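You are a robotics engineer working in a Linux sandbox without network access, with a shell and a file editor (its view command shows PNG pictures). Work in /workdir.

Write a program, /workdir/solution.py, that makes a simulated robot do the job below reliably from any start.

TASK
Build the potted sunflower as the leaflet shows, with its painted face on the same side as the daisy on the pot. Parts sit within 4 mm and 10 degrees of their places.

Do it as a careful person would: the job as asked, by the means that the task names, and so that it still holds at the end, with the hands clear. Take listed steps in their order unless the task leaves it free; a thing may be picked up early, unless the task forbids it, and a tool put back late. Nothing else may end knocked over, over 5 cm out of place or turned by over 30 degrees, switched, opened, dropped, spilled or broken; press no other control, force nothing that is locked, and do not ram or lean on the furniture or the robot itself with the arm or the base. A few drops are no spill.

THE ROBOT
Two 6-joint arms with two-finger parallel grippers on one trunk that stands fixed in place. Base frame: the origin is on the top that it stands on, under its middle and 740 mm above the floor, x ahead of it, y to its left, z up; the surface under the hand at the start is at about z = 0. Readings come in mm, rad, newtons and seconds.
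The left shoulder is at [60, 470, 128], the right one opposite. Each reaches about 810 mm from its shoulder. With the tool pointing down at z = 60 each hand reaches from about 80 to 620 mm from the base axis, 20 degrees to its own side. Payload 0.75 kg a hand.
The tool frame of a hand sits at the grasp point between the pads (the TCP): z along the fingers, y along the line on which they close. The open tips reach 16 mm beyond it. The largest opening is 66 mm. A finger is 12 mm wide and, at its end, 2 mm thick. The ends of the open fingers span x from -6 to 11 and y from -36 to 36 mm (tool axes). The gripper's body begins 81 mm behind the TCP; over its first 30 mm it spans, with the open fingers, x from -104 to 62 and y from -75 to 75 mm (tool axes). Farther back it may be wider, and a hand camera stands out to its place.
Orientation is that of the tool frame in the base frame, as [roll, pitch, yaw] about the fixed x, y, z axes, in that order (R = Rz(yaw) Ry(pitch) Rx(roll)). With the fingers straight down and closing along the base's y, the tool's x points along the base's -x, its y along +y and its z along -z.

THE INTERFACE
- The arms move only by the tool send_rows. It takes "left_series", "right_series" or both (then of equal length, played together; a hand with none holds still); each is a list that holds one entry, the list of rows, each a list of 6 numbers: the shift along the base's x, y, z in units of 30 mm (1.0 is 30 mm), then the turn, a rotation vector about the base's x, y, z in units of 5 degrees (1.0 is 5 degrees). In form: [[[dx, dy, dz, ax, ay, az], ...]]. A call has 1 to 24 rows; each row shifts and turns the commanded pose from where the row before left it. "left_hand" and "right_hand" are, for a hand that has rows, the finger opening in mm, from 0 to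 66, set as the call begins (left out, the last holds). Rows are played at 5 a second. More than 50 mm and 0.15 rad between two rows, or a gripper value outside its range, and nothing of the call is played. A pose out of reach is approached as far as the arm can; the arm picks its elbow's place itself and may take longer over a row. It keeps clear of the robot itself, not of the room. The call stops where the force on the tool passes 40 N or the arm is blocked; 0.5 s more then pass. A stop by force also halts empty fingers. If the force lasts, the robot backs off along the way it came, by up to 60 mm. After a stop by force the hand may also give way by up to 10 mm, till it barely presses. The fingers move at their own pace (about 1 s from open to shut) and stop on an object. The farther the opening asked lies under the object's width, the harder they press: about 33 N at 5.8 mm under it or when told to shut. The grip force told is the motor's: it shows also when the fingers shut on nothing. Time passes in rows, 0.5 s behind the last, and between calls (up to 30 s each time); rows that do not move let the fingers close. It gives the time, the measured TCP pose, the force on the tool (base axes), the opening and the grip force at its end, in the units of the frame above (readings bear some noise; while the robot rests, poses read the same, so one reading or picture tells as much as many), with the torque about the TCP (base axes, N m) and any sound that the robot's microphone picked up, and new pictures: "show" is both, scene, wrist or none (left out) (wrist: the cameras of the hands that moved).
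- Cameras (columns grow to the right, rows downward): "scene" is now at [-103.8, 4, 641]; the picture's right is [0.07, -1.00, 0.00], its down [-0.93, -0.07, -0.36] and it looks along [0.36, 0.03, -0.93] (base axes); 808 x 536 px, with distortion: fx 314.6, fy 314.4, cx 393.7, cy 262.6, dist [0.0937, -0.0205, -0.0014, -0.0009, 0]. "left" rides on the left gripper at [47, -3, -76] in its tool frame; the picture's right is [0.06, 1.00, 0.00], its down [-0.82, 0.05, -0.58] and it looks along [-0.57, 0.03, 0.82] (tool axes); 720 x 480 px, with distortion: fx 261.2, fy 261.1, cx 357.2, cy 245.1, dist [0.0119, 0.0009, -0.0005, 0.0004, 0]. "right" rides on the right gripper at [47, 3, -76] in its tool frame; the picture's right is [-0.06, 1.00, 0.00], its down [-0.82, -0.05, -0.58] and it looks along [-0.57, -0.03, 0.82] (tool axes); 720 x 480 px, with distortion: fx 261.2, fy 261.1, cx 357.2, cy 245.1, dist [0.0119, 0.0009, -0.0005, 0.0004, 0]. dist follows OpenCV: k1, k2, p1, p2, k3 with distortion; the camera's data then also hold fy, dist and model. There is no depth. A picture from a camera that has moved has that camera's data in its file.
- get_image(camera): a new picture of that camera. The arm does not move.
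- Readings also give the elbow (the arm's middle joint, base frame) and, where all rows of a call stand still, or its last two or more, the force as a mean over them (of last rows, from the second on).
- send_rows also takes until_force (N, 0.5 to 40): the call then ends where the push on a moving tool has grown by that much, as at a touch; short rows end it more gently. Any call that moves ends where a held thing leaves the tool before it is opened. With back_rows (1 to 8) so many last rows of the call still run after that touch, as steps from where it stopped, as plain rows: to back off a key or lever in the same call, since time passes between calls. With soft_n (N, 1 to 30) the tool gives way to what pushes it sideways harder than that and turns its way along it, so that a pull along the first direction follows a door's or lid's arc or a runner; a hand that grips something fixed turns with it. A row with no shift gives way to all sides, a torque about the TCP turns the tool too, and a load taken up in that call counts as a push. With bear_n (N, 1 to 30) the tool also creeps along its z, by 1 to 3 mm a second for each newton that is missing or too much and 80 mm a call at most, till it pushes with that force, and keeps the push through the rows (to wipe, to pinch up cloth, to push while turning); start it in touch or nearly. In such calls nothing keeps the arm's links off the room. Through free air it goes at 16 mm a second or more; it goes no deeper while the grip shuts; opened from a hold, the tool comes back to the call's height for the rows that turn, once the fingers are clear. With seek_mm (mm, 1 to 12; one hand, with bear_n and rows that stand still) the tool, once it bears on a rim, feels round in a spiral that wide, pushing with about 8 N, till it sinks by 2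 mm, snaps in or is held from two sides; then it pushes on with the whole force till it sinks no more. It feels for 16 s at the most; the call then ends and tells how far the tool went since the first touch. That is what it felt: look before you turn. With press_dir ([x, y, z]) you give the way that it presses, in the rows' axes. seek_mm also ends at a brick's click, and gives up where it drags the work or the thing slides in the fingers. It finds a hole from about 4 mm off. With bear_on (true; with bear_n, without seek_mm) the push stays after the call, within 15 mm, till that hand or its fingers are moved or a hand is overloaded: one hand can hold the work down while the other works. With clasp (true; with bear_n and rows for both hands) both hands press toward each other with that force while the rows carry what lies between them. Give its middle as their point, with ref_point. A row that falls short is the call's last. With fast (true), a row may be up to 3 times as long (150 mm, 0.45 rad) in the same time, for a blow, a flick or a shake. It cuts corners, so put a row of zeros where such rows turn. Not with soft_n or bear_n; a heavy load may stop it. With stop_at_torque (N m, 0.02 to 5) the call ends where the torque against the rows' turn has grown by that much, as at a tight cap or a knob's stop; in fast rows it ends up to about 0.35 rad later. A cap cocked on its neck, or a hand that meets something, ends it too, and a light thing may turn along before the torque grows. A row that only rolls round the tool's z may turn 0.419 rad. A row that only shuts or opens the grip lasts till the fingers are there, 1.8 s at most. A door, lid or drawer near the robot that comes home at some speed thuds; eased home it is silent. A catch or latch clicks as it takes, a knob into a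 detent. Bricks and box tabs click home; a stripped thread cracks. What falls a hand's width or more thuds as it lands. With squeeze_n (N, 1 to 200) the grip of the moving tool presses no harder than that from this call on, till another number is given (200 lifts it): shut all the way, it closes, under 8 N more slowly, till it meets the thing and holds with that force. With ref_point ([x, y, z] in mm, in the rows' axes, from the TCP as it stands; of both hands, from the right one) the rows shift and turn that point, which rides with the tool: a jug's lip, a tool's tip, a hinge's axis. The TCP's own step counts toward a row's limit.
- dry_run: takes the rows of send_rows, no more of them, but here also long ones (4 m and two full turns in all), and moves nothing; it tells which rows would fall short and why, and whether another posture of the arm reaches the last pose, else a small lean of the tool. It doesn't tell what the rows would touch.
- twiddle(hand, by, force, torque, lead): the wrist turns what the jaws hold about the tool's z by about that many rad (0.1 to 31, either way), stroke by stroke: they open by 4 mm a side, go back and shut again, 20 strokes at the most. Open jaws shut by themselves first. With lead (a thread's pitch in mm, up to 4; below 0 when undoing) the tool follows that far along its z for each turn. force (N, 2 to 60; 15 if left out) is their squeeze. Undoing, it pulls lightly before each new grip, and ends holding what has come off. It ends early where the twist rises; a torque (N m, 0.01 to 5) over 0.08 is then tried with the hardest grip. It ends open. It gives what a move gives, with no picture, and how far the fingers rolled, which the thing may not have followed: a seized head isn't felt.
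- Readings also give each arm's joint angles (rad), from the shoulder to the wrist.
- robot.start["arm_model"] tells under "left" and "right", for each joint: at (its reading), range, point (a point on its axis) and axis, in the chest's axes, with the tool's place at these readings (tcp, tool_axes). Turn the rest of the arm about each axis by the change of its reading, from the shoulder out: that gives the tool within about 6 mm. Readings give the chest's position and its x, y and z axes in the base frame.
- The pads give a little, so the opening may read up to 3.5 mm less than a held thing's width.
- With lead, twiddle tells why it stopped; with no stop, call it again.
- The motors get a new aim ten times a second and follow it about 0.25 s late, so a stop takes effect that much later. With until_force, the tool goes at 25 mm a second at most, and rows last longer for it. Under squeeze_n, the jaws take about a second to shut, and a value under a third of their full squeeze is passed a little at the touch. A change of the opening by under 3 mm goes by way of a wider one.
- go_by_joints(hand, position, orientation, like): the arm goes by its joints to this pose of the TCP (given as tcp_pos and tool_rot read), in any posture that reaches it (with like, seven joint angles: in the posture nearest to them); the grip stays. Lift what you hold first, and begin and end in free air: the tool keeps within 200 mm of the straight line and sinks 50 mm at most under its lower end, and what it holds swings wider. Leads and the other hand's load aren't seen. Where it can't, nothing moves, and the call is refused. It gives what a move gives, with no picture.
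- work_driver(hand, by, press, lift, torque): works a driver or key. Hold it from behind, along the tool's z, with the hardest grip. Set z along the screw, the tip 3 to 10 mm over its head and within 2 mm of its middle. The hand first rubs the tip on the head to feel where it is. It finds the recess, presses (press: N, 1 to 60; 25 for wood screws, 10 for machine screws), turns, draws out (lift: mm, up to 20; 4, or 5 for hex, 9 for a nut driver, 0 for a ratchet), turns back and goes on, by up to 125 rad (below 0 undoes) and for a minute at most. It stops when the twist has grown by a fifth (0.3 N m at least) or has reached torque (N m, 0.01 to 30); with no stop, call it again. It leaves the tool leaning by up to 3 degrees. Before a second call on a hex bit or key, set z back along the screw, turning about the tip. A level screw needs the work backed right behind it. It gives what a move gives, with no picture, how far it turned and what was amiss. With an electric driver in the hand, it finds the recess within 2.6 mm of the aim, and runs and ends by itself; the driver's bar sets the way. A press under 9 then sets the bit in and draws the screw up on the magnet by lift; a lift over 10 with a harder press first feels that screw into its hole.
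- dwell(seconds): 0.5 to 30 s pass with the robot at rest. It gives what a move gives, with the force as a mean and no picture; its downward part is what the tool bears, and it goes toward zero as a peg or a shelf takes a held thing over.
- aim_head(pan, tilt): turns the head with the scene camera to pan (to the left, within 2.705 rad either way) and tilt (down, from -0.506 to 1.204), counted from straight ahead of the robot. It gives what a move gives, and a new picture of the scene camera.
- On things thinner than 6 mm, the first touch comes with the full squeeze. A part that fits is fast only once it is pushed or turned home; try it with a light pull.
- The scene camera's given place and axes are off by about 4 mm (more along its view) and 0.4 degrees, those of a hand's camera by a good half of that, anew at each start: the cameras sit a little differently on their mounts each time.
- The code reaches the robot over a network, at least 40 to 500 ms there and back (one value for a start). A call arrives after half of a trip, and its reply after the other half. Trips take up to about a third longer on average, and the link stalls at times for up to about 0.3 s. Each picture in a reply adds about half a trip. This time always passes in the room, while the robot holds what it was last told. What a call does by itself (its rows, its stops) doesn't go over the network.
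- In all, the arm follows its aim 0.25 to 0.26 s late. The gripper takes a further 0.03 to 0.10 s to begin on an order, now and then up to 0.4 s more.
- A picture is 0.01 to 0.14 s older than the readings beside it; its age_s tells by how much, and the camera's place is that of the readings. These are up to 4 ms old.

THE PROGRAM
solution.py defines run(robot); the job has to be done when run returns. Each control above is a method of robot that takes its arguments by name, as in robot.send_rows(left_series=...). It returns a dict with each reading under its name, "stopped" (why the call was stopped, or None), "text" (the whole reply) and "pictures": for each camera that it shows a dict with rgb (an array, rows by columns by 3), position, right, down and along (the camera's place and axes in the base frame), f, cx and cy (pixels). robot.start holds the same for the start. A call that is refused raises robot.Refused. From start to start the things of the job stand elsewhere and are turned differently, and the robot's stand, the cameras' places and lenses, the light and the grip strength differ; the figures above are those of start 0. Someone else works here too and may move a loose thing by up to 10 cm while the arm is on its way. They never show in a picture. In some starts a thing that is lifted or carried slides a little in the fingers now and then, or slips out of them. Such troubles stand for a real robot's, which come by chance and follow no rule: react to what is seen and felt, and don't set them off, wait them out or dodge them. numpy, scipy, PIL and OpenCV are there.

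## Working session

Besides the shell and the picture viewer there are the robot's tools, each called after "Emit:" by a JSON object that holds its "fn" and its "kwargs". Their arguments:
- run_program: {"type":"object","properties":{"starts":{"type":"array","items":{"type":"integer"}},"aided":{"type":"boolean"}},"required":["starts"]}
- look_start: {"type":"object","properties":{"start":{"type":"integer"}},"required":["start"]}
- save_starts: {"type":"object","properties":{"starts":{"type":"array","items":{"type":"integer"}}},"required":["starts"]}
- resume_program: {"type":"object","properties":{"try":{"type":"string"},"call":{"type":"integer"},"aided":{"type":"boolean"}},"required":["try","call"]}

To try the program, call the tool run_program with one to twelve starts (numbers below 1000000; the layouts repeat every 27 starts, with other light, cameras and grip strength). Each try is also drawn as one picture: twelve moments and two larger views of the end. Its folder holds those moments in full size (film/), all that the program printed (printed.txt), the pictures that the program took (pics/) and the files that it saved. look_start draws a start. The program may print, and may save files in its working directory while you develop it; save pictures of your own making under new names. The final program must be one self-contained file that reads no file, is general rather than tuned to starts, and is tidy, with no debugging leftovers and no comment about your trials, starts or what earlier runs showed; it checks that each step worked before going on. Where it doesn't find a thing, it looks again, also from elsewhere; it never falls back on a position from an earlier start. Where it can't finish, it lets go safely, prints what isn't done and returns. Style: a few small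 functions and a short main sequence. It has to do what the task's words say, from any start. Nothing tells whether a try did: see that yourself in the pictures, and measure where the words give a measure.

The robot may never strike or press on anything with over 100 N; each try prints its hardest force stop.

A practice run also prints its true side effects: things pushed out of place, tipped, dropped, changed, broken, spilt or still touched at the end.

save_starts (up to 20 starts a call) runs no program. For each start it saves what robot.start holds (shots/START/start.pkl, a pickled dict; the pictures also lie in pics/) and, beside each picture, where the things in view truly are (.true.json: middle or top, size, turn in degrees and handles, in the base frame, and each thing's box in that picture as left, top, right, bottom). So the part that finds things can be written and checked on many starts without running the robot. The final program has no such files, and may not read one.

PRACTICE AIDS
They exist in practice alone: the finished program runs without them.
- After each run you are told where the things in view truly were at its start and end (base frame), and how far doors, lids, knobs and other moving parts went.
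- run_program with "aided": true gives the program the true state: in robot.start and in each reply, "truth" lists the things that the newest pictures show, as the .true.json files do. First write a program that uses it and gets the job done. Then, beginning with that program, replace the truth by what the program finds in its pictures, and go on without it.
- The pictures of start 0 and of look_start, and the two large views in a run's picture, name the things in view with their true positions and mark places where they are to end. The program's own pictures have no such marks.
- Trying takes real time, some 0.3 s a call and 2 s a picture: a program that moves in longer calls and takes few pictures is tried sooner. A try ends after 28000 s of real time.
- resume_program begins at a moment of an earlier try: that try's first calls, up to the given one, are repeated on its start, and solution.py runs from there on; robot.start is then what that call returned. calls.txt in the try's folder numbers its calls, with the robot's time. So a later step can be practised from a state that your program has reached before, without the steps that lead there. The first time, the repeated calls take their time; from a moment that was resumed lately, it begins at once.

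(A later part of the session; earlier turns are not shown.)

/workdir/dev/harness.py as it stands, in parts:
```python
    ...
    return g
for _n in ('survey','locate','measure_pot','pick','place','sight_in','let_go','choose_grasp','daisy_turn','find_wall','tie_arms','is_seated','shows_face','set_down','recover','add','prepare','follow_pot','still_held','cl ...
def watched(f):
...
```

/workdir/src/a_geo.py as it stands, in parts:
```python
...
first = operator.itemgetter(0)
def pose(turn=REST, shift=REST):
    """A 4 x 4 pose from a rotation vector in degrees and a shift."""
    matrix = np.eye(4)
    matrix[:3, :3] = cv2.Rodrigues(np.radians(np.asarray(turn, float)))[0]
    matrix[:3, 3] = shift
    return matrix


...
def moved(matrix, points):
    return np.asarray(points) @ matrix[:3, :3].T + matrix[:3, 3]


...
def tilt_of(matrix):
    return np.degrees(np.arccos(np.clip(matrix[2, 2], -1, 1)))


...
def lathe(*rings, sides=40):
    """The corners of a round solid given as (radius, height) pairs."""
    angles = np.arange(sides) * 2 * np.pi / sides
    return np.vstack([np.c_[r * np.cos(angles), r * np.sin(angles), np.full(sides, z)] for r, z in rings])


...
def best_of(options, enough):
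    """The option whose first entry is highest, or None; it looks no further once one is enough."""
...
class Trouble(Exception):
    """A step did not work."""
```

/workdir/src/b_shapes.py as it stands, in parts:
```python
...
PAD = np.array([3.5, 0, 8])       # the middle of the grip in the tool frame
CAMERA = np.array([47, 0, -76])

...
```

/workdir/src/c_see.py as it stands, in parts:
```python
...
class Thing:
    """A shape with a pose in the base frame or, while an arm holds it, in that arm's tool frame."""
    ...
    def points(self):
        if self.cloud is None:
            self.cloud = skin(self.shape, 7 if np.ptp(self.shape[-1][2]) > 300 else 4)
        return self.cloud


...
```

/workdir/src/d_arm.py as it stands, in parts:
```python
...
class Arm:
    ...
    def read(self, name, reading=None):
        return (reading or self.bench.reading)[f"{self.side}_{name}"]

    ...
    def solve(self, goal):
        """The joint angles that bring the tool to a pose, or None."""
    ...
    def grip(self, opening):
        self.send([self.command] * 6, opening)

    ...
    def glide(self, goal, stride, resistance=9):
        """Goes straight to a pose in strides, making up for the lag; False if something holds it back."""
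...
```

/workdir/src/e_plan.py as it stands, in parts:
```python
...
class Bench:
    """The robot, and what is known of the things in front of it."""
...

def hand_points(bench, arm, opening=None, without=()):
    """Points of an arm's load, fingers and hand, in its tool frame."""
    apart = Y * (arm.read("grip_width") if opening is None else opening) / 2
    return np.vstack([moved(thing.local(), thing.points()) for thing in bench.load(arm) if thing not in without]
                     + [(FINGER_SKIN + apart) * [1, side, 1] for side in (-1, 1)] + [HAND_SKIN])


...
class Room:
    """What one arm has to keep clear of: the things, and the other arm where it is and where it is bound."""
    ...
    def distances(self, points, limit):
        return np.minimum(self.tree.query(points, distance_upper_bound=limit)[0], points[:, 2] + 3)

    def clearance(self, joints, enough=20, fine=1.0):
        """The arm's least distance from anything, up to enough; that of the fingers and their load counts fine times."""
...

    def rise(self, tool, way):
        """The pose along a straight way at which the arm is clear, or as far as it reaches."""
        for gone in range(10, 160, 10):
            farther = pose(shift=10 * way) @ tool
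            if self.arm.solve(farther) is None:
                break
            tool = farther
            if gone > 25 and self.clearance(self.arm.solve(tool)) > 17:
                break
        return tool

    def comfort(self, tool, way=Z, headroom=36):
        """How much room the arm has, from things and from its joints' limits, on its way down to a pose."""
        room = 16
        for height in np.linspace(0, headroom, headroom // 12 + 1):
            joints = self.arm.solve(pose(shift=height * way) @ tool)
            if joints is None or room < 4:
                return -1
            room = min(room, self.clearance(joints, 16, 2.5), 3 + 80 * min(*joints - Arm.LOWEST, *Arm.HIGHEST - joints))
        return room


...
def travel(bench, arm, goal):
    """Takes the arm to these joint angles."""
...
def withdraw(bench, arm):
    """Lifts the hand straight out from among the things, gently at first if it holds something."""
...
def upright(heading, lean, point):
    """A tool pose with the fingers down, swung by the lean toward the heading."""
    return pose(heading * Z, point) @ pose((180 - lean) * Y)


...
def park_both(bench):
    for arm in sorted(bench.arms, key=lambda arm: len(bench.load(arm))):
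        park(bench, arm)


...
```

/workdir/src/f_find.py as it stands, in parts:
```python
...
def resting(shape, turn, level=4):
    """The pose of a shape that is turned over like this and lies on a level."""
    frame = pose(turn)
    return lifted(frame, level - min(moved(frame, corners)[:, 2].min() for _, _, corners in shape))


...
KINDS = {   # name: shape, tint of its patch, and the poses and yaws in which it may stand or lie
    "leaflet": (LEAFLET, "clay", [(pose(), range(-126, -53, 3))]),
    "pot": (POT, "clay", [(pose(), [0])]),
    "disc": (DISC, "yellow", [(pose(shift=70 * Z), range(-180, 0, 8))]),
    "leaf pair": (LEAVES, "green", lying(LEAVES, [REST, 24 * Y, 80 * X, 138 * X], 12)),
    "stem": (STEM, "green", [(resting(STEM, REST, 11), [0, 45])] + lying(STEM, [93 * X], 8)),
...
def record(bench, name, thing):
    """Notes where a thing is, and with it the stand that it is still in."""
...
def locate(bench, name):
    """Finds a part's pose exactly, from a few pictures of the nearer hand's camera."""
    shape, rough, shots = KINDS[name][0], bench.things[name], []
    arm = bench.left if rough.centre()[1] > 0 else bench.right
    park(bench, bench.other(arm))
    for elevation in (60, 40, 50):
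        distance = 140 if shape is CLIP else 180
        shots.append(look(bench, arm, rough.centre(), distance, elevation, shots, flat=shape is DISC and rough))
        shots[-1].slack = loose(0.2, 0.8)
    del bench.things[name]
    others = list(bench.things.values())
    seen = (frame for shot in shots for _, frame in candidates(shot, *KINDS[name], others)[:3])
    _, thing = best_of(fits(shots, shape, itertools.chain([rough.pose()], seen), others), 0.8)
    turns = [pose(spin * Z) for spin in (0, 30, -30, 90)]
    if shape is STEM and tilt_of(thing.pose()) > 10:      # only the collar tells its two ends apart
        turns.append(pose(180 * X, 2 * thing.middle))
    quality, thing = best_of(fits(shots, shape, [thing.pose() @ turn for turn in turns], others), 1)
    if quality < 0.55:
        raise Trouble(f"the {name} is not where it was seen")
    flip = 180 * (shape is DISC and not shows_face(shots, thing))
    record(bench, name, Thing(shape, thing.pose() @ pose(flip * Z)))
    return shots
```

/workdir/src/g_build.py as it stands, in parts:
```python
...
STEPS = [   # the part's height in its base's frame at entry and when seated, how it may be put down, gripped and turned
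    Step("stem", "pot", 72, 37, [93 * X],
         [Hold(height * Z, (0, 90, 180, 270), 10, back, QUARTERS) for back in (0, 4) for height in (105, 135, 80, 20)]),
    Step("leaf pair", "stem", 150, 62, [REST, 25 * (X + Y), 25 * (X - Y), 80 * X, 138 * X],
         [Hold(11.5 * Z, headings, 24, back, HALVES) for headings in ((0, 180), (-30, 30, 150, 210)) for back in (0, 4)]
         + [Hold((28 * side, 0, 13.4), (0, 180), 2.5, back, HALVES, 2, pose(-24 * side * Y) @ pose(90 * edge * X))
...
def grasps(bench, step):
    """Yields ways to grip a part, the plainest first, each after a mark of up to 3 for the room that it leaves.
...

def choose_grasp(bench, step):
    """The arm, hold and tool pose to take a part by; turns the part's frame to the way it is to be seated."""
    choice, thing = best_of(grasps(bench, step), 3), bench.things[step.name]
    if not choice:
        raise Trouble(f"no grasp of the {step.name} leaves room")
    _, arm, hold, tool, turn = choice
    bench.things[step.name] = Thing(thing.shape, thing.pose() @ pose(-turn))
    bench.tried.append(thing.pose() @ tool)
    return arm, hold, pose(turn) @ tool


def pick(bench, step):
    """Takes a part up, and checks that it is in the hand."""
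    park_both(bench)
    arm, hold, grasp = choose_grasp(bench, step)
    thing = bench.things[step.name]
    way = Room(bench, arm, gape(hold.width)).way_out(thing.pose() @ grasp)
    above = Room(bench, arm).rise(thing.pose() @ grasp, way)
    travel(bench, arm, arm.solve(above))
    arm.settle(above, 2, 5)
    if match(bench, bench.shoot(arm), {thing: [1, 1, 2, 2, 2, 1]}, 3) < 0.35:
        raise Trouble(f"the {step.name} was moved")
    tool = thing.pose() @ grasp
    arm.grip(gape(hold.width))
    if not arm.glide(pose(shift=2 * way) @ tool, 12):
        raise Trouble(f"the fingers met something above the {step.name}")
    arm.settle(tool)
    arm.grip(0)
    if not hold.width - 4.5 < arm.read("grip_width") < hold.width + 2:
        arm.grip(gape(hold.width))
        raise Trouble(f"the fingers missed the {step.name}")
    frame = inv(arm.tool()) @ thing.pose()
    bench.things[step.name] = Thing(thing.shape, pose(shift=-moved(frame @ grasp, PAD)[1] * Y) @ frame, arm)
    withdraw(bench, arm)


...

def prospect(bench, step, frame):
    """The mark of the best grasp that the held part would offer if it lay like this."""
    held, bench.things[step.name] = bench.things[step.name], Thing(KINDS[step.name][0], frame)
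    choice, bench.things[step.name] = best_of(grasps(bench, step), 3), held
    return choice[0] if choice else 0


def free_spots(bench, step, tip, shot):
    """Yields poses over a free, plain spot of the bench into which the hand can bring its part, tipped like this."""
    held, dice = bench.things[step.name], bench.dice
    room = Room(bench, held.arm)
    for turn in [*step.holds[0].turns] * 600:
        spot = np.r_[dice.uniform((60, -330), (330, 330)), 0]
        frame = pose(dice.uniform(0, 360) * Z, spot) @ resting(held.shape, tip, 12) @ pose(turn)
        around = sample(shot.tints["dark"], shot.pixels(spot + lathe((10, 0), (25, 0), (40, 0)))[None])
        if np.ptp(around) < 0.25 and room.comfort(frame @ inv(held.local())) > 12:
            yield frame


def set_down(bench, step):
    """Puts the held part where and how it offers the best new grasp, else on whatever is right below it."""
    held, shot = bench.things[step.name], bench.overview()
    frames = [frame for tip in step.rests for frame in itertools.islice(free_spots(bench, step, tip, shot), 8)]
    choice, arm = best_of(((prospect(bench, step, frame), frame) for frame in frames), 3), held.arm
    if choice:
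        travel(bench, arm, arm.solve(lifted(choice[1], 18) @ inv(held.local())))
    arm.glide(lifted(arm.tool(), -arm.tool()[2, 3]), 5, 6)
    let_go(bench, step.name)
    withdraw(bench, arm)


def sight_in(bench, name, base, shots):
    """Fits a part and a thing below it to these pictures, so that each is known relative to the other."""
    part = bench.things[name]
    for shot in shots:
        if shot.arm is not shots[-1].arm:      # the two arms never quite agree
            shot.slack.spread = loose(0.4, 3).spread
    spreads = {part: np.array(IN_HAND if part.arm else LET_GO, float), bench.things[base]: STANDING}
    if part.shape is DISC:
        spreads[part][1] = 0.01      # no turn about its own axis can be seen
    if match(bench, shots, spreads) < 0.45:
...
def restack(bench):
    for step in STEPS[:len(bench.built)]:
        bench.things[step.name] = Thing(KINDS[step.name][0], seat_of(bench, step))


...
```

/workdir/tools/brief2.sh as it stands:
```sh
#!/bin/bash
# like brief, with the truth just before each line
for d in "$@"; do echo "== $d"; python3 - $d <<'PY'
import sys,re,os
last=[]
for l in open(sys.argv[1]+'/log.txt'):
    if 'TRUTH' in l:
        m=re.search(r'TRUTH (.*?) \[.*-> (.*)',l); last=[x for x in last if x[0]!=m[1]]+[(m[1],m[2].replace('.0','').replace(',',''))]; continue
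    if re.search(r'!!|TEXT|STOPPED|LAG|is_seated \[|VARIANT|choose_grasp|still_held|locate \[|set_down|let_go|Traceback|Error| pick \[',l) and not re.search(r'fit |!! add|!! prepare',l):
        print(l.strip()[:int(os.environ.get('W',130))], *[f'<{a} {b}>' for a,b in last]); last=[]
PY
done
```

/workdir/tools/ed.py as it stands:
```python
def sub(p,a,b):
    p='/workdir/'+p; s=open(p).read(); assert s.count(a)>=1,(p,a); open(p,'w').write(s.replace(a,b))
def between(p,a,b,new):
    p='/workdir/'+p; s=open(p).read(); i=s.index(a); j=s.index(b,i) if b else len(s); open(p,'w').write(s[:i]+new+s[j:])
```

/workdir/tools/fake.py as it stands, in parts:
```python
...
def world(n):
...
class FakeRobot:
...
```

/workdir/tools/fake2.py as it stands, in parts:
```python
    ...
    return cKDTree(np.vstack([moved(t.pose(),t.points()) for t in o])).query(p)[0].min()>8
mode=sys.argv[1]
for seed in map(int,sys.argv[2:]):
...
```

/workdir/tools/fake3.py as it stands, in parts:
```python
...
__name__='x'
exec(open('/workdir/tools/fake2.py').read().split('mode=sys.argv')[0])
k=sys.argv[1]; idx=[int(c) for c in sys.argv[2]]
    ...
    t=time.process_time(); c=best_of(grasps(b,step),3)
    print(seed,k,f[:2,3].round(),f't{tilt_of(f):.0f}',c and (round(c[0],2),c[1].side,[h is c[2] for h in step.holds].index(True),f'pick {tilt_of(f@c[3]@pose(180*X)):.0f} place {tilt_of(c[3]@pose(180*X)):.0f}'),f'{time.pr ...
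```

```bash
cd /workdir; W=110 tools/brief2.sh runs/029_start6{1,2,3,9} | grep -v "!! pick Trouble('no grasp\|injected drop\|still_held\|VARIANT dropped$" | cut -c1-230
```

```text
== runs/029_start61
[80 201s] locate ['stem'] 3.6s  stem[-5.9  1.5 -1.2]y-178.9t0.1/0
[82 210s] choose_grasp ['stem'] 0.1s right width 10 back 0 worth 3 lean 0
[98 232s] pick ['stem'] 0.6s  pot[-7.   0.5  2. ]y0.8t0.0/0 stem[-5.   2.1 -1.7]y-179.8t0.7/1 <square stem [191 -163 136] -90 1>
[132 288s] let_go ['stem'] 0.0s  stem[-7.   0.2 -1.5]y-179.8t0.4/0 <square stem [179 6 112] -20 1>
[137 294s] is_seated ['stem'] 0.5s True [ 0.9 -0.2  0.3] [ 0.1 -0.5 -0.1]
[153 336s] locate ['leaf pair'] 3.0s  leaf pair[-5.1  1.5 -0.9]y-179.6t0.1/0
[155 343s] choose_grasp ['leaf pair'] 19.9s right width 24 back 4 worth 3 lean 10
[170 383s] pick ['leaf pair'] 20.4s  stem[-6.5  0.4 -1.2]y179.9t0.2/0 leaf pair[-4.5  0.5 -0.9]y-179.7t0.4/1 <leaf pair [123 -223 53] -111 0>
[172 389s] TEXT heard: thud <leaf pair [190 -183 51] 107 90>
[201 464s] !! locate Trouble('the leaf pair is not where it was seen')
[218 523s] locate ['leaf pair'] 3.6s  leaf pair[-4.7  1.3  0.4]y147.4t89.5/90
[220 531s] choose_grasp ['leaf pair'] 22.6s right width 2.5 back 3 worth 2 lean 72
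[236 575s] pick ['leaf pair'] 23.1s  stem[-6.5  0.4 -1.2]y179.9t0.2/0 leaf pair[-4.4  2.  -0.7]y145.2t90.6/91 <leaf pair [189 -184 79] 107 91>
[278 637s] let_go ['leaf pair'] 0.0s  leaf pair[-6.5  1.7 -1.4]y179.9t0.6/0 <leaf pair [179 6 120] -19 0>
[290 651s] is_seated ['leaf pair'] 0.3s True [ 0.3  0.3 -0.3] [ 0.3 -0.1  0.6]
[305 689s] locate ['clip'] 2.9s  clip[-6.1 -0.1  0.9]y-0.0t0.8/0
[307 698s] choose_grasp ['clip'] 0.1s right width 15.5 back 0 worth 3 lean 0
[321 718s] pick ['clip'] 0.7s  stem[-6.5  0.4 -1.2]y179.9t0.2/0 clip[-6.9  0.8  1.7]y0.2t0.8/0 <disc clip [99 -122 60] 13 0>
[323 723s] TEXT heard: thud <disc clip [103 -172 30] 8 0>
[343 770s] locate ['clip'] 3.5s  clip[-6.3  0.6  1.6]y0.7t0.6/0
[345 777s] choose_grasp ['clip'] 0.1s right width 15.5 back 0 worth 3 lean 0
[365 802s] pick ['clip'] 0.6s  stem[-6.5  0.4 -1.2]y179.9t0.2/0 clip[-5.8  0.6  2.4]y1.0t0.2/1 <disc clip [102 -172 60] 8 1>
[409 873s] let_go ['clip'] 0.0s  clip[-7.2 -0.1  0.4]y0.3t0.6/0 <disc clip [178 7 192] 159 1>
[414 880s] is_seated ['clip'] 0.4s True [-0.3 -1.6  1. ] [ 0.2 -0.1 -0. ]
== runs/029_start62
[81 193s] locate ['stem'] 3.6s  stem[ 1.1  2.3 -0.8]y91.5t0.1/0
[83 200s] choose_grasp ['stem'] 0.5s right width 10 back 0 worth 3 lean 15
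[102 222s] pick ['stem'] 1.1s  pot[-3.1  2.8  2. ]y0.2t0.0/0 stem[ 1.1  3.6 -0.6]y-89.5t0.3/1 <leaf pair [108 -220 25] 82 0> <flower parts board [147 -173 20] -90 0> <square stem [198 -116 136] -89 1>
[146 283s] let_go ['stem'] 0.0s  stem[-4.   2.7  0.1]y-89.1t0.2/0 <square stem [186 76 117] 0 0>
[151 288s] is_seated ['stem'] 0.6s True [-0.4  0.2  0.1] [0.1 0.4 0.8]
[167 330s] locate ['leaf pair'] 3.1s  leaf pair[ 1.9  0.8 -0.3]y0.9t0.2/0
[169 338s] choose_grasp ['leaf pair'] 2.3s left width 24 back 4 worth 3 lean 35
[186 364s]    LAG left [  2.6   1.4  -0.8  -0.3   7.  -24.4] [145.2  94.2  80.3  24.6  79.9 -30. ] <leaf pair [106 -217 30] 82 1>
[187 364s]    LAG left [  2.7   1.2  -0.6   0.7   7.  -27.4] [145.2  93.   80.1  23.4  80.3 -28.8] <leaf pair [108 -218 39] 82 1>
[188 365s]    LAG left [  2.9   1.2  -0.5   0.7   6.5 -27.7] [145.2  92.3  78.4  23.2  82.2 -28.4] <leaf pair [108 -219 49] 82 1>
[189 366s]    LAG left [  2.9   1.3  -0.5   0.4   6.2 -27.4] [145.2  91.5  78.2  23.6  82.4 -28.6] <leaf pair [107 -219 55] 82 0>
[189 366s] pick ['leaf pair'] 3.0s  stem[-3.6  2.1 -0.6]y-89.9t0.2/0 leaf pair[-2.4  2.  -1. ]y-179.2t0.1/0
[191 370s] TEXT heard: thud <leaf pair [193 -204 23] 140 80>
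[209 412s] locate ['leaf pair'] 3.7s  leaf pair[3.5 3.5 1.9]y-179.8t80.1/80
[211 419s] choose_grasp ['leaf pair'] 16.7s right width 2.5 back 8 worth 2 lean 69
[228 456s] pick ['leaf pair'] 17.3s  stem[-3.6  2.1 -0.6]y-89.9t0.2/0 leaf pair[5.6 2.5 1.1]y-178.7t79.3/80 <leaf pair [192 -205 51] 139 80>
[242 507s] let_go ['leaf pair'] 0.0s  leaf pair[ 6.6  1.6 -0.9]y-178.3t35.1/12 <leaf pair [108 -303 18] -70 12>
[248 514s] set_down ['leaf pair'] 125.1s <leaf pair [105 -301 16] -72 1>
[248 514s] !! place Trouble('another grasp of the leaf pair is needed')
[263 546s] locate ['leaf pair'] 2.8s  leaf pair[4.  1.5 0.2]y-179.7t0.1/0
[265 555s] choose_grasp ['leaf pair'] 12.9s right width 24 back 0 worth 3 lean 25
[282 587s] pick ['leaf pair'] 13.5s  stem[-3.6  2.1 -0.6]y-89.9t0.2/0 leaf pair[ 3.8  1.7 -0.2]y-179.5t0.3/1 <leaf pair [104 -301 75] -72 1>
[370 682s] let_go ['leaf pair'] 0.0s  leaf pair[-3.3  2.4 -1.4]y-179.8t0.4/0 <square stem [186 77 112] 2 0> <leaf pair [187 75 121] 92 0>
[374 687s] is_seated ['leaf pair'] 0.4s True [ 0.4 -0.6 -0.6] [-0.3 -0.2  0.5]
[390 726s] locate ['clip'] 2.6s  clip[1.6 0.5 2.1]y-0.1t0.2/0
[392 732s] choose_grasp ['clip'] 6.7s right width 15.5 back 0 worth 3 lean 20
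[407 756s] pick ['clip'] 7.2s  stem[-3.6  1.1 -0.6]y-91.9t0.2/0 clip[ 0.1 -0.4  3.7]y-179.7t0.3/0 <disc clip [39 -211 50] 48 0>
[409 760s] TEXT heard: thud <disc clip [44 -170 18] -75 122>
[430 803s] locate ['clip'] 3.4s  clip[0.7 0.6 0.9]y-0.5t121.5/122
[432 810s] choose_grasp ['clip'] 7.2s right width 39.4 back 3 worth 2 lean 80
[453 840s] pick ['clip'] 7.8s  stem[-3.6  1.1 -0.6]y-91.9t0.2/0 clip[-1.7 -0.3  1.6]y0.6t124.0/122 <disc clip [42 -169 48] -76 122>
[465 887s] let_go ['clip'] 0.0s  clip[7.2 2.5 2. ]y0.8t104.2/103 <disc clip [303 -341 12] -9 103>
[469 892s] set_down ['clip'] 77.2s
[469 892s] !! place Trouble('another grasp of the clip is needed')
[483 917s] locate ['clip'] 4.6s  clip[6.4 3.6 0.7]y1.7t102.0/103
[485 928s] choose_grasp ['clip'] 7.4s right width 39.4 back 3 worth 2 lean 60
[501 955s] pick ['clip'] 8.0s  stem[-3.6  1.1 -0.6]y-91.9t0.2/0 clip[8.  0.6 3.4]y180.0t105.4/100 <disc clip [300 -340 39] -9 100>
[548 1012s] let_go ['clip'] 0.0s  clip[-4.5  2.  -0.1]y-179.4t0.4/0 <disc clip [186 76 192] 91 1>
[553 1018s] is_seated ['clip'] 0.3s True [ 0.5 -0.3  1.3] [-0.6  0.5  0. ]
== runs/029_start63
[80 197s] locate ['stem'] 2.9s  stem[ 4.7  3.6 -0.6]y90.2t0.2/0
[82 203s] choose_grasp ['stem'] 0.3s right width 10 back 0 worth 3 lean 10
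[98 222s] pick ['stem'] 0.9s  pot[4.9 3.1 2.1]y0.5t0.0/0 stem[ 4.   4.9 -1. ]y-0.4t0.2/1 <leaf pair [64 -159 25] -176 0> <disc clip [153 -256 30] 25 0> <flower parts board [143 -175 20] -86 0> <square stem [192 -113 135] -85 1>
[143 283s] let_go ['stem'] 0.0s  stem[ 5.8  5.  -0.6]y-0.2t0.5/0 <square stem [168 56 112] -101 0>
[148 288s] is_seated ['stem'] 0.5s True [-0.1 -0.   0.6] [ 0.1 -0.   0.1]
[164 327s] locate ['leaf pair'] 3.2s  leaf pair[ 5.5  4.1 -0.8]y-0.2t0.2/0
[166 334s] choose_grasp ['leaf pair'] 2.8s right width 24 back 4 worth 3 lean 25
[181 357s] pick ['leaf pair'] 3.4s  stem[ 5.2  4.  -1.1]y0.6t0.2/0 leaf pair[ 3.5  3.9 -0.6]y179.7t0.1/0 <leaf pair [65 -157 55] -175 0>
[183 361s] TEXT heard: thud <leaf pair [174 -6 13] 166 136>
[203 402s] locate ['leaf pair'] 15.2s  leaf pair[4.6 2.6 2. ]y-0.3t137.5/136
[205 422s] !! choose_grasp Trouble('no grasp of the leaf pair leaves room')
[216 457s] locate ['leaf pair'] 13.7s  leaf pair[5.  2.6 2.8]y-0.7t136.9/136
[218 475s] !! choose_grasp Trouble('no grasp of the leaf pair leaves room')
[229 514s] locate ['leaf pair'] 13.6s  leaf pair[4.4 2.5 2.4]y-0.3t137.2/136
[231 532s] !! choose_grasp Trouble('no grasp of the leaf pair leaves room')
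[242 569s] locate ['leaf pair'] 12.2s  leaf pair[4.8 2.6 2. ]y-0.2t136.8/136
[244 586s] !! choose_grasp Trouble('no grasp of the leaf pair leaves room')
[256 629s] locate ['leaf pair'] 15.4s  leaf pair[4.6 2.9 1.9]y-0.0t137.3/136
[259 653s] !! choose_grasp Trouble('no grasp of the leaf pair leaves room')
[270 689s] locate ['leaf pair'] 4.0s  leaf pair[5.  2.7 1.9]y-1.4t136.9/136
[273 700s] !! choose_grasp Trouble('no grasp of the leaf pair leaves room')
[285 743s] locate ['leaf pair'] 9.5s  leaf pair[5.  2.5 3.3]y-1.6t136.9/136
[288 762s] !! choose_grasp Trouble('no grasp of the leaf pair leaves room')
[288 762s] VARIANT failed leaf pair
[300 803s] locate ['clip'] 3.6s  clip[5.2 2.9 0.8]y0.3t0.8/0 <disc clip [107 -207 30] 27 0>
[302 810s] choose_grasp ['clip'] 11.2s right width 15.5 back 0 worth 3 lean 15
[318 842s] pick ['clip'] 11.7s  stem[ 5.2  4.  -1.1]y0.6t0.2/0 clip[4.8 4.4 1.7]y-0.1t0.8/0 <disc clip [108 -209 57] 27 0>
[321 848s] VARIANT dropped <disc clip [145 -194 22] 42 103>
[339 882s] locate ['clip'] 4.5s  clip[4.6 3.5 2.7]y0.9t103.0/103
[341 891s] choose_grasp ['clip'] 8.8s right width 25.8 back 3 worth 1.5 lean 55
[365 926s] pick ['clip'] 9.4s  stem[ 5.2  4.  -1.1]y0.6t0.2/0 clip[5.9 7.1 1.9]y12.3t104.7/104 <disc clip [146 -197 51] 30 104>
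[400 975s] let_go ['clip'] 0.0s  clip[2.  3.9 1.4]y-0.1t0.7/0 <disc clip [169 56 202] -101 1>
[413 987s] is_seated ['clip'] 0.5s True [-0.3  0.3 -0.7] [-0.2 -0.2  0.5] <sunflower leaflet [379 95 133] -84 0>
== runs/029_start69
[49 115s] !! measure_pot Trouble('the pot is not where it was seen')
[127 318s] locate ['stem'] 3.6s  stem[ 0.   1.3 -1.8]y91.0t0.4/0
[129 327s] choose_grasp ['stem'] 0.1s right width 10 back 0 worth 3 lean 0
[145 348s] pick ['stem'] 0.7s  pot[0.5 1.8 2. ]y0.3t0.0/0 stem[ 0.7  1.  -2.6]y89.6t0.5/0 <square stem [193 -112 136] -92 0>
[147 352s] TEXT heard: thud <square stem [205 -39 11] -42 94>
[167 398s] locate ['stem'] 8.2s  stem[ 1.   2.3 -1.4]y171.3t94.7/94
[169 411s] !! choose_grasp Trouble('no grasp of the stem leaves room')
[181 461s] locate ['stem'] 10.9s  stem[ 0.1  1.8 -0.9]y-92.6t94.6/94
[183 476s] !! choose_grasp Trouble('no grasp of the stem leaves room')
[195 525s] locate ['stem'] 3.8s  stem[ 0.5  1.5 -1.1]y172.5t94.6/94
[198 538s] !! choose_grasp Trouble('no grasp of the stem leaves room')
[209 579s] locate ['stem'] 4.4s  stem[ 0.8  2.1 -1.7]y173.2t94.7/94
[212 591s] !! choose_grasp Trouble('no grasp of the stem leaves room')
[223 635s] locate ['stem'] 2.8s  stem[ 0.3  2.8 -2.3]y175.5t94.7/94
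[225 642s] !! choose_grasp Trouble('no grasp of the stem leaves room')
[237 696s] locate ['stem'] 4.0s  stem[ 0.4  1.6 -0. ]y-179.2t94.3/94
[239 705s] !! choose_grasp Trouble('no grasp of the stem leaves room')
[250 747s] locate ['stem'] 2.8s  stem[ 1.1  2.4 -1.9]y178.6t94.9/94
[252 753s] !! choose_grasp Trouble('no grasp of the stem leaves room')
[252 753s] VARIANT failed stem
```

View /workdir/runs/029_start63/film.png

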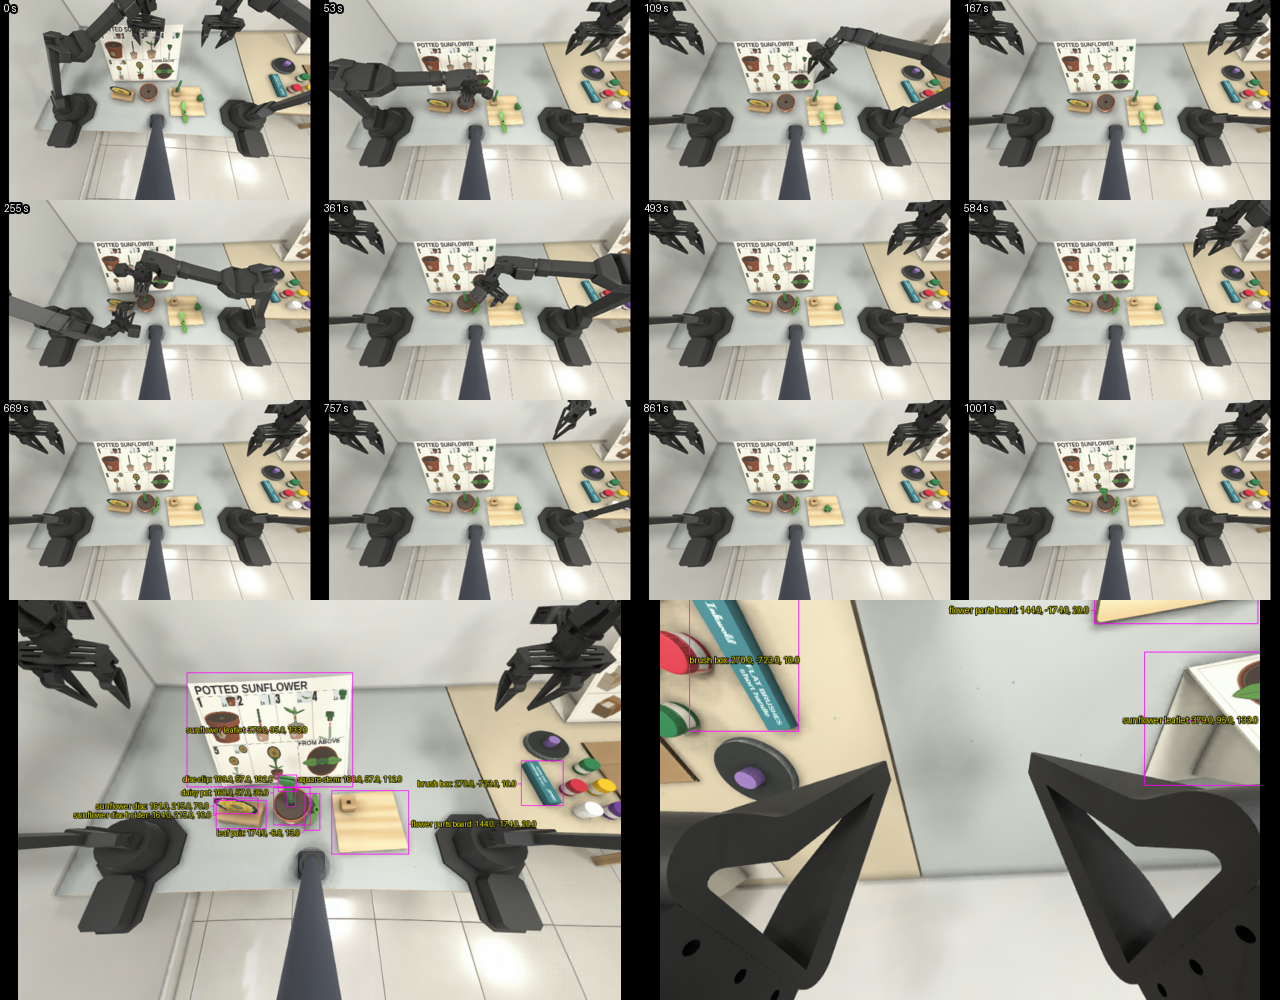

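```bash
cd /workdir && cat > tmp/e1.py <<'EOF'
exec(open('/workdir/tools/ed.py').read())
between('src/e_plan.py','    def rise(','    def comfort(','''    def rise(self, tool, way):
        """The first pose along a straight way at which the arm is well clear, else the clearest one that it reaches."""
        poses = [(gone, pose(shift=gone * way) @ tool) for gone in range(10, 160, 10)]
        poses = itertools.takewhile(lambda each: self.arm.solve(each[1]) is not None, poses)
        best = best_of(((min(0.6 * gone, self.clearance(self.arm.solve(at)) + gone / 100), at) for gone, at in poses), 17.5)
        return best[1] if best else tool

''')
between('src/g_build.py','def choose_grasp','def pick(','''def prospect(bench, step, frame):
    """The mark of the best grasp that a part would offer if it lay like this."""
    part, bench.things[step.name] = bench.things[step.name], Thing(KINDS[step.name][0], frame)
    choice, bench.things[step.name] = best_of(grasps(bench, step), 3), part
    return choice[0] if choice else 0


def strokes(bench, thing):
    """Yields where a lying part could be pushed to, with the arm and the closed fingers' pose before and after."""
    cloud, centre = moved(thing.pose(), thing.points()), thing.centre()
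    arm = bench.left if centre[1] > 0 else bench.right
    before, after, upper = Room(bench, arm, 0), Room(bench, arm, 0, [thing]), cloud[cloud[:, 2] > cloud[:, 2].min() + 6]
    for heading, lean, course in bench.dice.uniform((0, -50, 0), (360, 50, 360), (3000, 3)):
        way = pose(course * Z)[:3, 0]
        behind = ((centre - cloud) @ way)[abs((cloud - centre) @ np.cross(way, Z)) < 10].max()
        tools = [upright(heading, lean, centre + (gone - behind) * way) @ pose(shift=-TIP) for gone in (-15, 10, 35, 60)]
        if before.comfort(tools[0]) > 6 and all(after.comfort(tool, Z, 0) > 6 for tool in tools):
            if min(after.distances(upper + gone * way, 5).min(initial=5) for gone in (20, 40, 60)) > 2:
                yield pose(shift=60 * way) @ thing.pose(), arm, tools[0], tools[-1]


def shove(bench, step):
    """Pushes a part out of a corner in which it cannot be gripped."""
    thing = bench.things[step.name]
    ways = itertools.islice(strokes(bench, thing), 10 * (thing.centre()[2] < 60))
    choice = best_of(((prospect(bench, step, way[0]), *way) for way in ways), 0.3)
    if choice:
        _, frame, arm, start, end = choice
        travel(bench, arm, arm.solve(Room(bench, arm).rise(start, Z)))
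        arm.grip(0)
        bench.things[step.name] = Thing(thing.shape, frame)
        if arm.glide(start, 10):
            arm.glide(end, 10)
        withdraw(bench, arm)


def choose_grasp(bench, step):
    """The arm, hold and tool pose to take a part by; turns the part's frame to the way it is to be seated."""
    choice, thing = best_of(grasps(bench, step), 3), bench.things[step.name]
    if not choice:
        shove(bench, step)
        raise Trouble(f"no grasp of the {step.name} leaves room")
    _, arm, hold, tool, turn = choice
    bench.things[step.name] = Thing(thing.shape, thing.pose() @ pose(-turn))
    bench.tried.append(thing.pose() @ tool)
    return arm, hold, pose(turn) @ tool


''')
s=open('/workdir/src/g_build.py').read(); i=s.rindex('def prospect'); j=s.index('def free_spots'); open('/workdir/src/g_build.py','w').write(s[:i]+s[j:])
sub('src/b_shapes.py','CAMERA = ','TIP = np.array([4, 0, 12])        # where the fingertips push\nCAMERA = ')
sub('dev/harness.py',"'set_down','recover'","'set_down','shove','recover'")
sub('tools/brief2.sh',"set_down|let_go","set_down|shove|let_go")
EOF
python3 tmp/e1.py; cat > tmp/t62.py <<'EOF'
__name__='x'
exec(open('/workdir/tools/fake2.py').read().split('mode=sys.argv')[0])
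def case(n,k,turn,yaw,xy,extra=None):
    st,W=world(n); R=FakeRobot(st); R.W=W; R.n=n; b=Bench(R); globals()['R']=R
    for m in W: record(b,m,Thing(KINDS[m][0],W[m]))
    th=Thing(KINDS[k][0],pose(yaw*Z)@resting(KINDS[k][0],turn,0)); th.frame[:2,3]+=xy-th.centre()[:2]
    b.things[k]=th; step=next(s for s in STEPS if s.name==k)
    b.built=[s.name for s in STEPS[:[s.name for s in STEPS].index(k)]]; restack(b); park_both(b)
    t=time.process_time(); print(n,k,'now',prospect(b,step,th.pose()))
    for f,arm,a,e in itertools.islice(strokes(b,th),10): print('  ',arm.side,(f[:3,3]-th.pose()[:3,3]).round(),a[:3,3].round(),round(tilt_of(a@pose(180*X))),round(prospect(b,step,f),2),f'{time.process_time()-t:.0f}s',flush=True)
if sys.argv[1]=='a': case(9,'leaf pair',136*X,166,np.array([176,-3]))
else: case(15,'stem',94*X,48,np.array([205,-39])); case(15,'stem',94*X,-42,np.array([205,-39]))
EOF
(python3 tmp/t62.py a > tmp/fa.txt 2>&1 & python3 tmp/t62.py b > tmp/fb.txt 2>&1; wait); cat tmp/fa.txt tmp/fb.txt
```

```text
9 leaf pair now 0
15 stem now 0.31736481776669306
15 stem now 0
```

```bash
cd /workdir && cat > tmp/t63.py <<'EOF'
exec(open('/workdir/tmp/t62.py').read().split("if sys.argv[1]")[0])
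def strokes(bench, thing):
    cloud, centre = moved(thing.pose(), thing.points()), thing.centre()
    print(centre,bench.things['pot'].centre(), cloud[np.argmax(cloud[:,0])],cloud[np.argmin(cloud[:,0])])
    arm = bench.left if centre[1] > 0 else bench.right
    before, after, upper = Room(bench, arm, 0), Room(bench, arm, 0, [thing]), cloud[cloud[:, 2] > cloud[:, 2].min() + 6]
    C={}
    for heading, lean, course in bench.dice.uniform((0, -50, 0), (360, 50, 360), (3000, 3)):
        way = pose(course * Z)[:3, 0]
        behind = ((centre - cloud) @ way)[abs((cloud - centre) @ np.cross(way, Z)) < 10].max()
        tools = [upright(heading, lean, centre + (gone - behind) * way) @ pose(shift=-TIP) for gone in (-15, 10, 35, 60)]
        a=before.comfort(tools[0]) > 6; b=[after.comfort(tool, Z, 0) > 6 for tool in tools]; c=min(after.distances(upper + gone * way, 5).min(initial=5) for gone in (20, 40, 60)) > 2
        C.setdefault(int(course//20*20),[]).append([a,*b,c,a and all(b)])
    for k in sorted(C): print(k,np.mean(C[k],0).round(2))
    return []
case(9,'leaf pair',136*X,166,np.array([176,-3])); case(15,'stem',94*X,-42,np.array([205,-39]))
EOF
python3 tmp/t63.py
```

```text
9 leaf pair now 0
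[176.    -3.    17.82] [168.    57.    69.77] [243.47  -6.82   2.89] [114.64  25.3    2.89]
0 [0.04 0.04 0.02 0.03 0.03 0.   0.01]
20 [0.15 0.15 0.05 0.05 0.02 0.   0.02]
40 [0.15 0.15 0.04 0.   0.   0.   0.  ]
60 [0.24 0.24 0.04 0.   0.   0.   0.  ]
80 [0.26 0.26 0.04 0.   0.   0.   0.  ]
100 [0.25 0.25 0.04 0.   0.   0.   0.  ]
120 [0.26 0.26 0.08 0.   0.   0.   0.  ]
140 [0.2  0.2  0.12 0.04 0.01 0.   0.  ]
160 [0.13 0.13 0.07 0.08 0.05 0.44 0.01]
180 [0.04 0.04 0.03 0.04 0.06 1.   0.  ]
200 [0.   0.   0.01 0.04 0.11 1.   0.  ]
220 [0.   0.   0.04 0.12 0.31 0.89 0.  ]
240 [0.   0.   0.06 0.22 0.38 0.05 0.  ]
260 [0.   0.   0.01 0.18 0.38 0.   0.  ]
280 [0.   0.   0.01 0.1  0.35 0.   0.  ]
300 [0.   0.   0.01 0.03 0.16 0.69 0.  ]
320 [0.   0.   0.   0.   0.02 0.48 0.  ]
340 [0.01 0.01 0.   0.01 0.01 0.   0.  ]
15 stem now 0
[205.   -39.    10.17] [152.    24.    69.77] [258.97  13.54  10.46] [151.03 -91.54   9.88]
0 [0.04 0.04 0.09 0.13 0.12 0.   0.01]
20 [0.   0.   0.08 0.1  0.12 0.   0.  ]
40 [0.   0.   0.   0.   0.11 0.   0.  ]
60 [0.   0.   0.09 0.16 0.05 0.   0.  ]
80 [0.   0.   0.19 0.06 0.01 0.   0.  ]
100 [0.02 0.02 0.1  0.01 0.   0.   0.  ]
120 [0.19 0.19 0.09 0.01 0.   0.   0.  ]
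140 [0.16 0.16 0.08 0.02 0.   0.   0.  ]
160 [0.19 0.19 0.21 0.08 0.03 0.   0.  ]
180 [0.14 0.14 0.21 0.14 0.1  0.   0.02]
200 [0.04 0.06 0.09 0.1  0.06 0.   0.  ]
220 [0.04 0.04 0.07 0.07 0.13 0.   0.  ]
240 [0.03 0.03 0.07 0.19 0.06 0.   0.  ]
260 [0.   0.01 0.07 0.19 0.   0.   0.  ]
280 [0.   0.02 0.09 0.19 0.   0.   0.  ]
300 [0.01 0.04 0.14 0.07 0.01 0.   0.  ]
320 [0.02 0.05 0.16 0.23 0.09 0.   0.  ]
340 [0.02 0.03 0.07 0.19 0.08 0.   0.  ]
```

```bash
cd /workdir && cat > tmp/e1.py <<'EOF'
exec(open('/workdir/tools/ed.py').read())
between('src/g_build.py','def prospect','def choose_grasp','''def strokes(bench, thing):
    """Yields clear strokes of the closed fingers against a lying part, each after the room that lies that way."""
    cloud, arm = moved(thing.pose(), thing.points()), nearer_arm(bench, thing)
    before, after = Room(bench, arm, 0), Room(bench, arm, 0, [thing])
    around = after.tree.data[after.tree.data[:, 2] > cloud[:, 2].min() + 4]
    for heading, lean, course in bench.dice.uniform((0, -50, 0), (360, 50, 360), (4000, 3)):
        way, point = pose(course * Z)[:3, 0], bench.dice.choice(cloud)
        tools = [upright(heading, lean, point + gone * way) @ pose(shift=-TIP) for gone in (-20, 5, 30, 55)]
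        if before.comfort(tools[0]) > 8 and all(after.comfort(tool, Z, 0) > 8 for tool in tools):
            yield cdist(around, [thing.centre() + 30 * way]).min(), arm, tools[0], tools[-1]


def shove(bench, thing):
    """Pushes a lying part out of a corner in which it cannot be gripped."""
    choice = thing.centre()[2] < 60 and best_of(strokes(bench, thing), 100)
    if choice:
        _, arm, start, end = choice
        travel(bench, arm, arm.solve(Room(bench, arm).rise(start, Z)))
        arm.grip(0)
        if arm.glide(start, 10):
            arm.glide(end, 10)
        withdraw(bench, arm)


''')
sub('src/g_build.py','shove(bench, step)','shove(bench, thing)')
sub('src/g_build.py','def free_spots','''def prospect(bench, step, frame):
    """The mark of the best grasp that the held part would offer if it lay like this."""
    held, bench.things[step.name] = bench.things[step.name], Thing(KINDS[step.name][0], frame)
    choice, bench.things[step.name] = best_of(grasps(bench, step), 3), held
    return choice[0] if choice else 0


def free_spots''')
sub('src/f_find.py','''    arm = bench.left if rough.centre()[1] > 0 else bench.right
''','''    arm = nearer_arm(bench, rough)
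''')
sub('src/e_plan.py','def hand_points','''def nearer_arm(bench, thing):
    return bench.left if thing.centre()[1] > 0 else bench.right


def hand_points''')
sub('tmp/t62.py',"""    for f,arm,a,e in itertools.islice(strokes(b,th),10): print('  ',arm.side,(f[:3,3]-th.pose()[:3,3]).round(),a[:3,3].round(),round(tilt_of(a@pose(180*X))),round(prospect(b,step,f),2),f'{time.process_time()-t:.0f}s',flush=True)""",
"""    S=sorted(strokes(b,th),key=first,reverse=True); print(len(S),f'{time.process_time()-t:.0f}s')
    for q,arm,a,e in S[:5]: print('  ',round(q),arm.side,moved(a,TIP).round(),moved(e,TIP).round(),round(tilt_of(a@pose(180*X))))""")
EOF
python3 tmp/e1.py; (python3 tmp/t62.py a > tmp/fa.txt 2>&1 & python3 tmp/t62.py b > tmp/fb.txt 2>&1; wait); cat tmp/fa.txt tmp/fb.txt; tools/build.sh dev/harness.py; grep -n "" runs/029_start63/calls.txt | sed -n 182,190p | cut -c1-150;  grep -n "" runs/029_start69/calls.txt | sed -n 146,153p | cut -c1-150
```

```text
9 leaf pair now 0
0 42s
15 stem now 0.31736481776669306
2 48s
   35 right [182. -47.  15.] [256. -31.  15.] 22
   9 right [214. -14.  21.] [153. -57.  21.] 31
15 stem now 0
5 45s
   34 right [213. -55.  14.] [245.  13.  14.] 0
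   24 right [228. -45.  15.] [154. -37.  15.] 18
   21 right [223. -48.  16.] [219.  27.  16.] 20
   3 right [248.  30.  20.] [233. -44.  20.] 1
   2 right [234.  21.  19.] [243. -54.  19.] 8
1427 solution.py
182:182 359.1 s send_rows
183:183 361.3 s send_rows
184:184 364.5 s send_rows
185:185 365.3 s send_rows
186:186 366.4 s send_rows
187:187 367.2 s send_rows
188:188 368.0 s send_rows
189:189 370.6 s send_rows
190:190 376.0 s send_rows
146:146 350.1 s send_rows
147:147 352.4 s send_rows
148:148 355.5 s send_rows
149:149 356.3 s send_rows
150:150 357.7 s send_rows
151:151 358.6 s send_rows
152:152 359.6 s send_rows
153:153 362.3 s send_rows
```

```bash
cd /workdir && cat > tmp/e1.py <<'EOF'
exec(open('/workdir/tools/ed.py').read())
between('src/g_build.py','def strokes','def choose_grasp','''def strokes(bench, arm, thing):
    """Yields where the closed fingers begin and end a clear stroke against a lying part, toward open ground first."""
    cloud, dice = moved(thing.pose(), thing.points()), bench.dice
    before, after, level = Room(bench, arm, 0), Room(bench, arm, 0, [thing]), cloud[:, 2].min() + 7
    around = after.tree.data[after.tree.data[:, 2] > level]
    for way in sorted(lathe((1, 0), sides=24), key=lambda way: -cdist(around, [thing.centre() + 30 * way]).min())[:12]:
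        for heading, lean in dice.uniform((0, -50), (360, 50), (400, 2)):
            point = np.r_[dice.choice(cloud)[:2], level]
            tools = [upright(heading, lean, point + gone * way) @ pose(shift=-TIP) for gone in (-20, 5, 30, 55)]
            if before.comfort(tools[0]) > 6 and all(after.comfort(tool, Z, 0) > 6 for tool in tools):
                yield tools[0], tools[-1]


def shove(bench, thing):
    """Pushes a lying part out of a corner in which it cannot be gripped."""
    arm = nearer_arm(bench, thing)
    stroke = thing.centre()[2] < 60 and next(strokes(bench, arm, thing), None)
    if stroke:
        travel(bench, arm, arm.solve(Room(bench, arm).rise(stroke[0], Z)))
        arm.grip(0)
        if arm.glide(stroke[0], 10):
            arm.glide(stroke[1], 10)
        withdraw(bench, arm)


''')
between('tmp/t62.py',"    S=sorted(","if sys.argv","""    for a,e in itertools.islice(strokes(b,b.right,th),4): print('  ',moved(a,TIP).round(),moved(e,TIP).round(),round(tilt_of(a@pose(180*X))),f'{time.process_time()-t:.0f}s')
""")
EOF
python3 tmp/e1.py; (python3 tmp/t62.py a > tmp/fa.txt 2>&1 & python3 tmp/t62.py b > tmp/fb.txt 2>&1; wait); cat tmp/fa.txt tmp/fb.txt; tools/build.sh dev/harness.py
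```

```text
9 leaf pair now 0
15 stem now 0.31736481776669306
   [182. -50.   7.] [247. -13.   7.] 20 26s
   [172. -43.   7.] [237.  -5.   7.] 20 28s
   [179. -55.   7.] [217.  10.   7.] 23 32s
   [187. -48.   7.] [262. -48.   7.] 23 34s
15 stem now 0
   [217. -53.   7.] [217.  22.   7.] 24 37s
   [238. -26.   7.] [166. -45.   7.] 19 44s
1428 solution.py
```

```bash
cd /workdir && cat > tmp/t63.py <<'EOF'
exec(open('/workdir/tmp/t62.py').read().split("if sys.argv[1]")[0])
def strokes(bench, arm, thing):
    before, after = Room(bench, arm, 0), Room(bench, arm, 0, [thing])
    cloud=moved(thing.pose(), thing.points()); around = after.tree.data[after.tree.data[:, 2] > 7]
    print([(round(np.degrees(np.arctan2(w[1],w[0]))),round(cdist(around, [thing.centre() + 30 * w]).min())) for w in lathe((1,0),sides=24)])
    print({k:t.pose()[:2,3].round() for k,t in bench.things.items()})
    for p in ([239,15,7],[234,-10,7],[229,-35,7],[224,-59,7],[105,40,7],[110,20,7],[100,-20,7]):
        print(p,[max(round(after.comfort(upright(h,l,np.array(p,float))@pose(shift=-TIP),Z,0)) for l in range(-50,51,10)) for h in range(0,360,30)])
    return []
case(9,'leaf pair',136*X,166,np.array([176,-3]))
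EOF
python3 tmp/t63.py | sed 's/np.float64//g'
```

```text
9 leaf pair now 0
[(0, 29), (15, 22), (30, 15), (45, 7), (60, 1), (75, 7), (90, 10), (105, 11), (120, 7), (135, 4), (150, 7), (165, 15), (180, 22), (-165, 29), (-150, 35), (-135, 40), (-120, 42), (-105, 38), (-90, 37), (-75, 37), (-60, 40), (-45, 44), (-30, 40), (-15, 35)]
{'robot': array([0., 0.]), 'pot': array([168.,  57.]), 'stem': array([168.,  57.]), 'board': array([ 191., -113.]), 'leaf pair': array([174.,  -9.]), 'clip': array([ 155., -252.]), 'disc': array([161., 215.]), 'holder': array([161., 215.]), 'leaflet': array([373.,  98.])}
[239, 15, 7] [-1, -1, 1, 4, 0, -4, 2, 3, -1, 8, -1, -4]
[234, -10, 7] [-4, 0, 12, 14, -1, 0, 8, 1, 6, 13, 3, -4]
[229, -35, 7] [9, 9, 14, 16, 5, 11, 15, 15, 5, 14, 9, -1]
[224, -59, 7] [6, 4, 4, 4, 3, 4, 6, 6, 3, 4, 4, 5]
[105, 40, 7] [-5, -1, -1, -1, -1, -1, -5, -1, -1, -1, -1, -1]
[110, 20, 7] [-4, -1, -1, -1, 1, -4, -5, -1, -1, -1, -1, -4]
[100, -20, 7] [3, -4, -1, -1, 6, -4, -4, -4, -1, -1, 12, 8]
```

```bash
cd /workdir && cat > tmp/e1.py <<'EOF'
exec(open('/workdir/tools/ed.py').read())
sub('src/g_build.py','for gone in (-20, 5, 30, 55)]','for gone in (-18, 0, 18, 36)]')
sub('src/g_build.py','if before.comfort(tools[0]) > 6 and all(after.comfort(tool, Z, 0) > 6 for tool in tools):','if all(after.comfort(tool, Z, 0) > 4 for tool in tools) and before.comfort(tools[0]) > 4:')
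sub('src/g_build.py','dice.uniform((0, -50), (360, 50), (400, 2))','dice.uniform((0, -40), (360, 40), (600, 2))')
EOF
python3 tmp/e1.py; (python3 tmp/t62.py a > tmp/fa.txt 2>&1 & python3 tmp/t62.py b > tmp/fb.txt 2>&1; wait); cat tmp/fa.txt tmp/fb.txt; tools/build.sh dev/harness.py
```

```text
9 leaf pair now 0
   [252.   8.   7.] [214. -31.   7.] 22 24s
   [248.   3.   7.] [210. -35.   7.] 11 25s
   [241.   9.   7.] [202. -29.   7.] 9 25s
   [238.  16.   7.] [224. -36.   7.] 24 36s
15 stem now 0.31736481776669306
   [193. -52.   7.] [231. -14.   7.] 8 23s
   [195. -54.   7.] [233. -16.   7.] 6 23s
   [179. -48.   7.] [218.  -9.   7.] 25 24s
   [175. -42.   7.] [213.  -4.   7.] 28 25s
15 stem now 0
   [173. -52.   7.] [226. -38.   7.] 14 27s
   [212. -52.   7.] [239.  -5.   7.] 11 28s
   [213. -50.   7.] [240.  -3.   7.] 9 29s
   [213. -50.   7.] [240.  -3.   7.] 1 30s
1428 solution.py
```

Emit:
{"fn": "resume_program", "kwargs": {"try": "runs/029_start63", "call": 189, "aided": true}}

```text
start 63: the program ran to its end; ended at 372 s after 1 calls; force stops 0; side effects: none; picture: runs/030_start63/film.png
truly, at the start (base frame, mm): daisy pot middle [168.0, 57.0, 36.0], turned -101.0 degrees; square stem middle [191.0, -113.0, 86.0], turned -86.0 degrees; leaf pair middle [66.0, -156.0, 25.0], turned -176.0 degrees; disc clip middle [155.0, -252.0, 30.0], turned 25.0 degrees; sunflower disc middle [161.0, 215.0, 70.0], turned -98.0 degrees; sunflower leaflet middle [373.0, 98.0, 133.0], turned -86.0 degrees; flower parts board middle [145.0, -171.0, 20.0], turned -86.0 degrees; sunflower disc holder middle [164.0, 215.0, 16.0], turned -98.0 degrees
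truly, at the end (base frame, mm): daisy pot middle [168.0, 57.0, 36.0], turned -101.0 degrees; square stem middle [168.0, 56.0, 112.0], turned -101.0 degrees; leaf pair middle [144.0, -9.0, 16.0], turned 148.0 degrees; disc clip middle [153.0, -254.0, 30.0], turned 25.0 degrees; sunflower disc middle [161.0, 215.0, 70.0], turned -98.0 degrees; flower parts board middle [143.0, -174.0, 20.0], turned -86.0 degrees; sunflower leaflet middle [373.0, 98.0, 133.0], turned -86.0 degrees; sunflower disc holder middle [164.0, 215.0, 16.0], turned -98.0 degrees
ch, [], ["leaflet"])
    ~~~~~~^^^^^^^^^^^^^^^^^^^^^^^^
  File "solution.py", line 1377, in g
    try: r=f(*a,**k)
           ~^^^^^^^^
  File "solution.py", line 867, in survey
    for shot in wide_views(bench, from_head):
                ~~~~~~~~~~^^^^^^^^^^^^^^^^^^
  File "solution.py", line 854, in wide_views
    yield bench.overview()
          ~~~~~~~~~~~~~~^^
  File "solution.py", line 623, in overview
    shot = self.shot("scene")
  File "solution.py", line 614, in shot
    return Shot(self.reading["pictures"][camera], self.reading, self.arms, arm, self.casts[camera])
                                                                                ~~~~~~~~~~^^^^^^^^
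KeyError: 'scene'

t 371.5 calls 1 cpu 1
```

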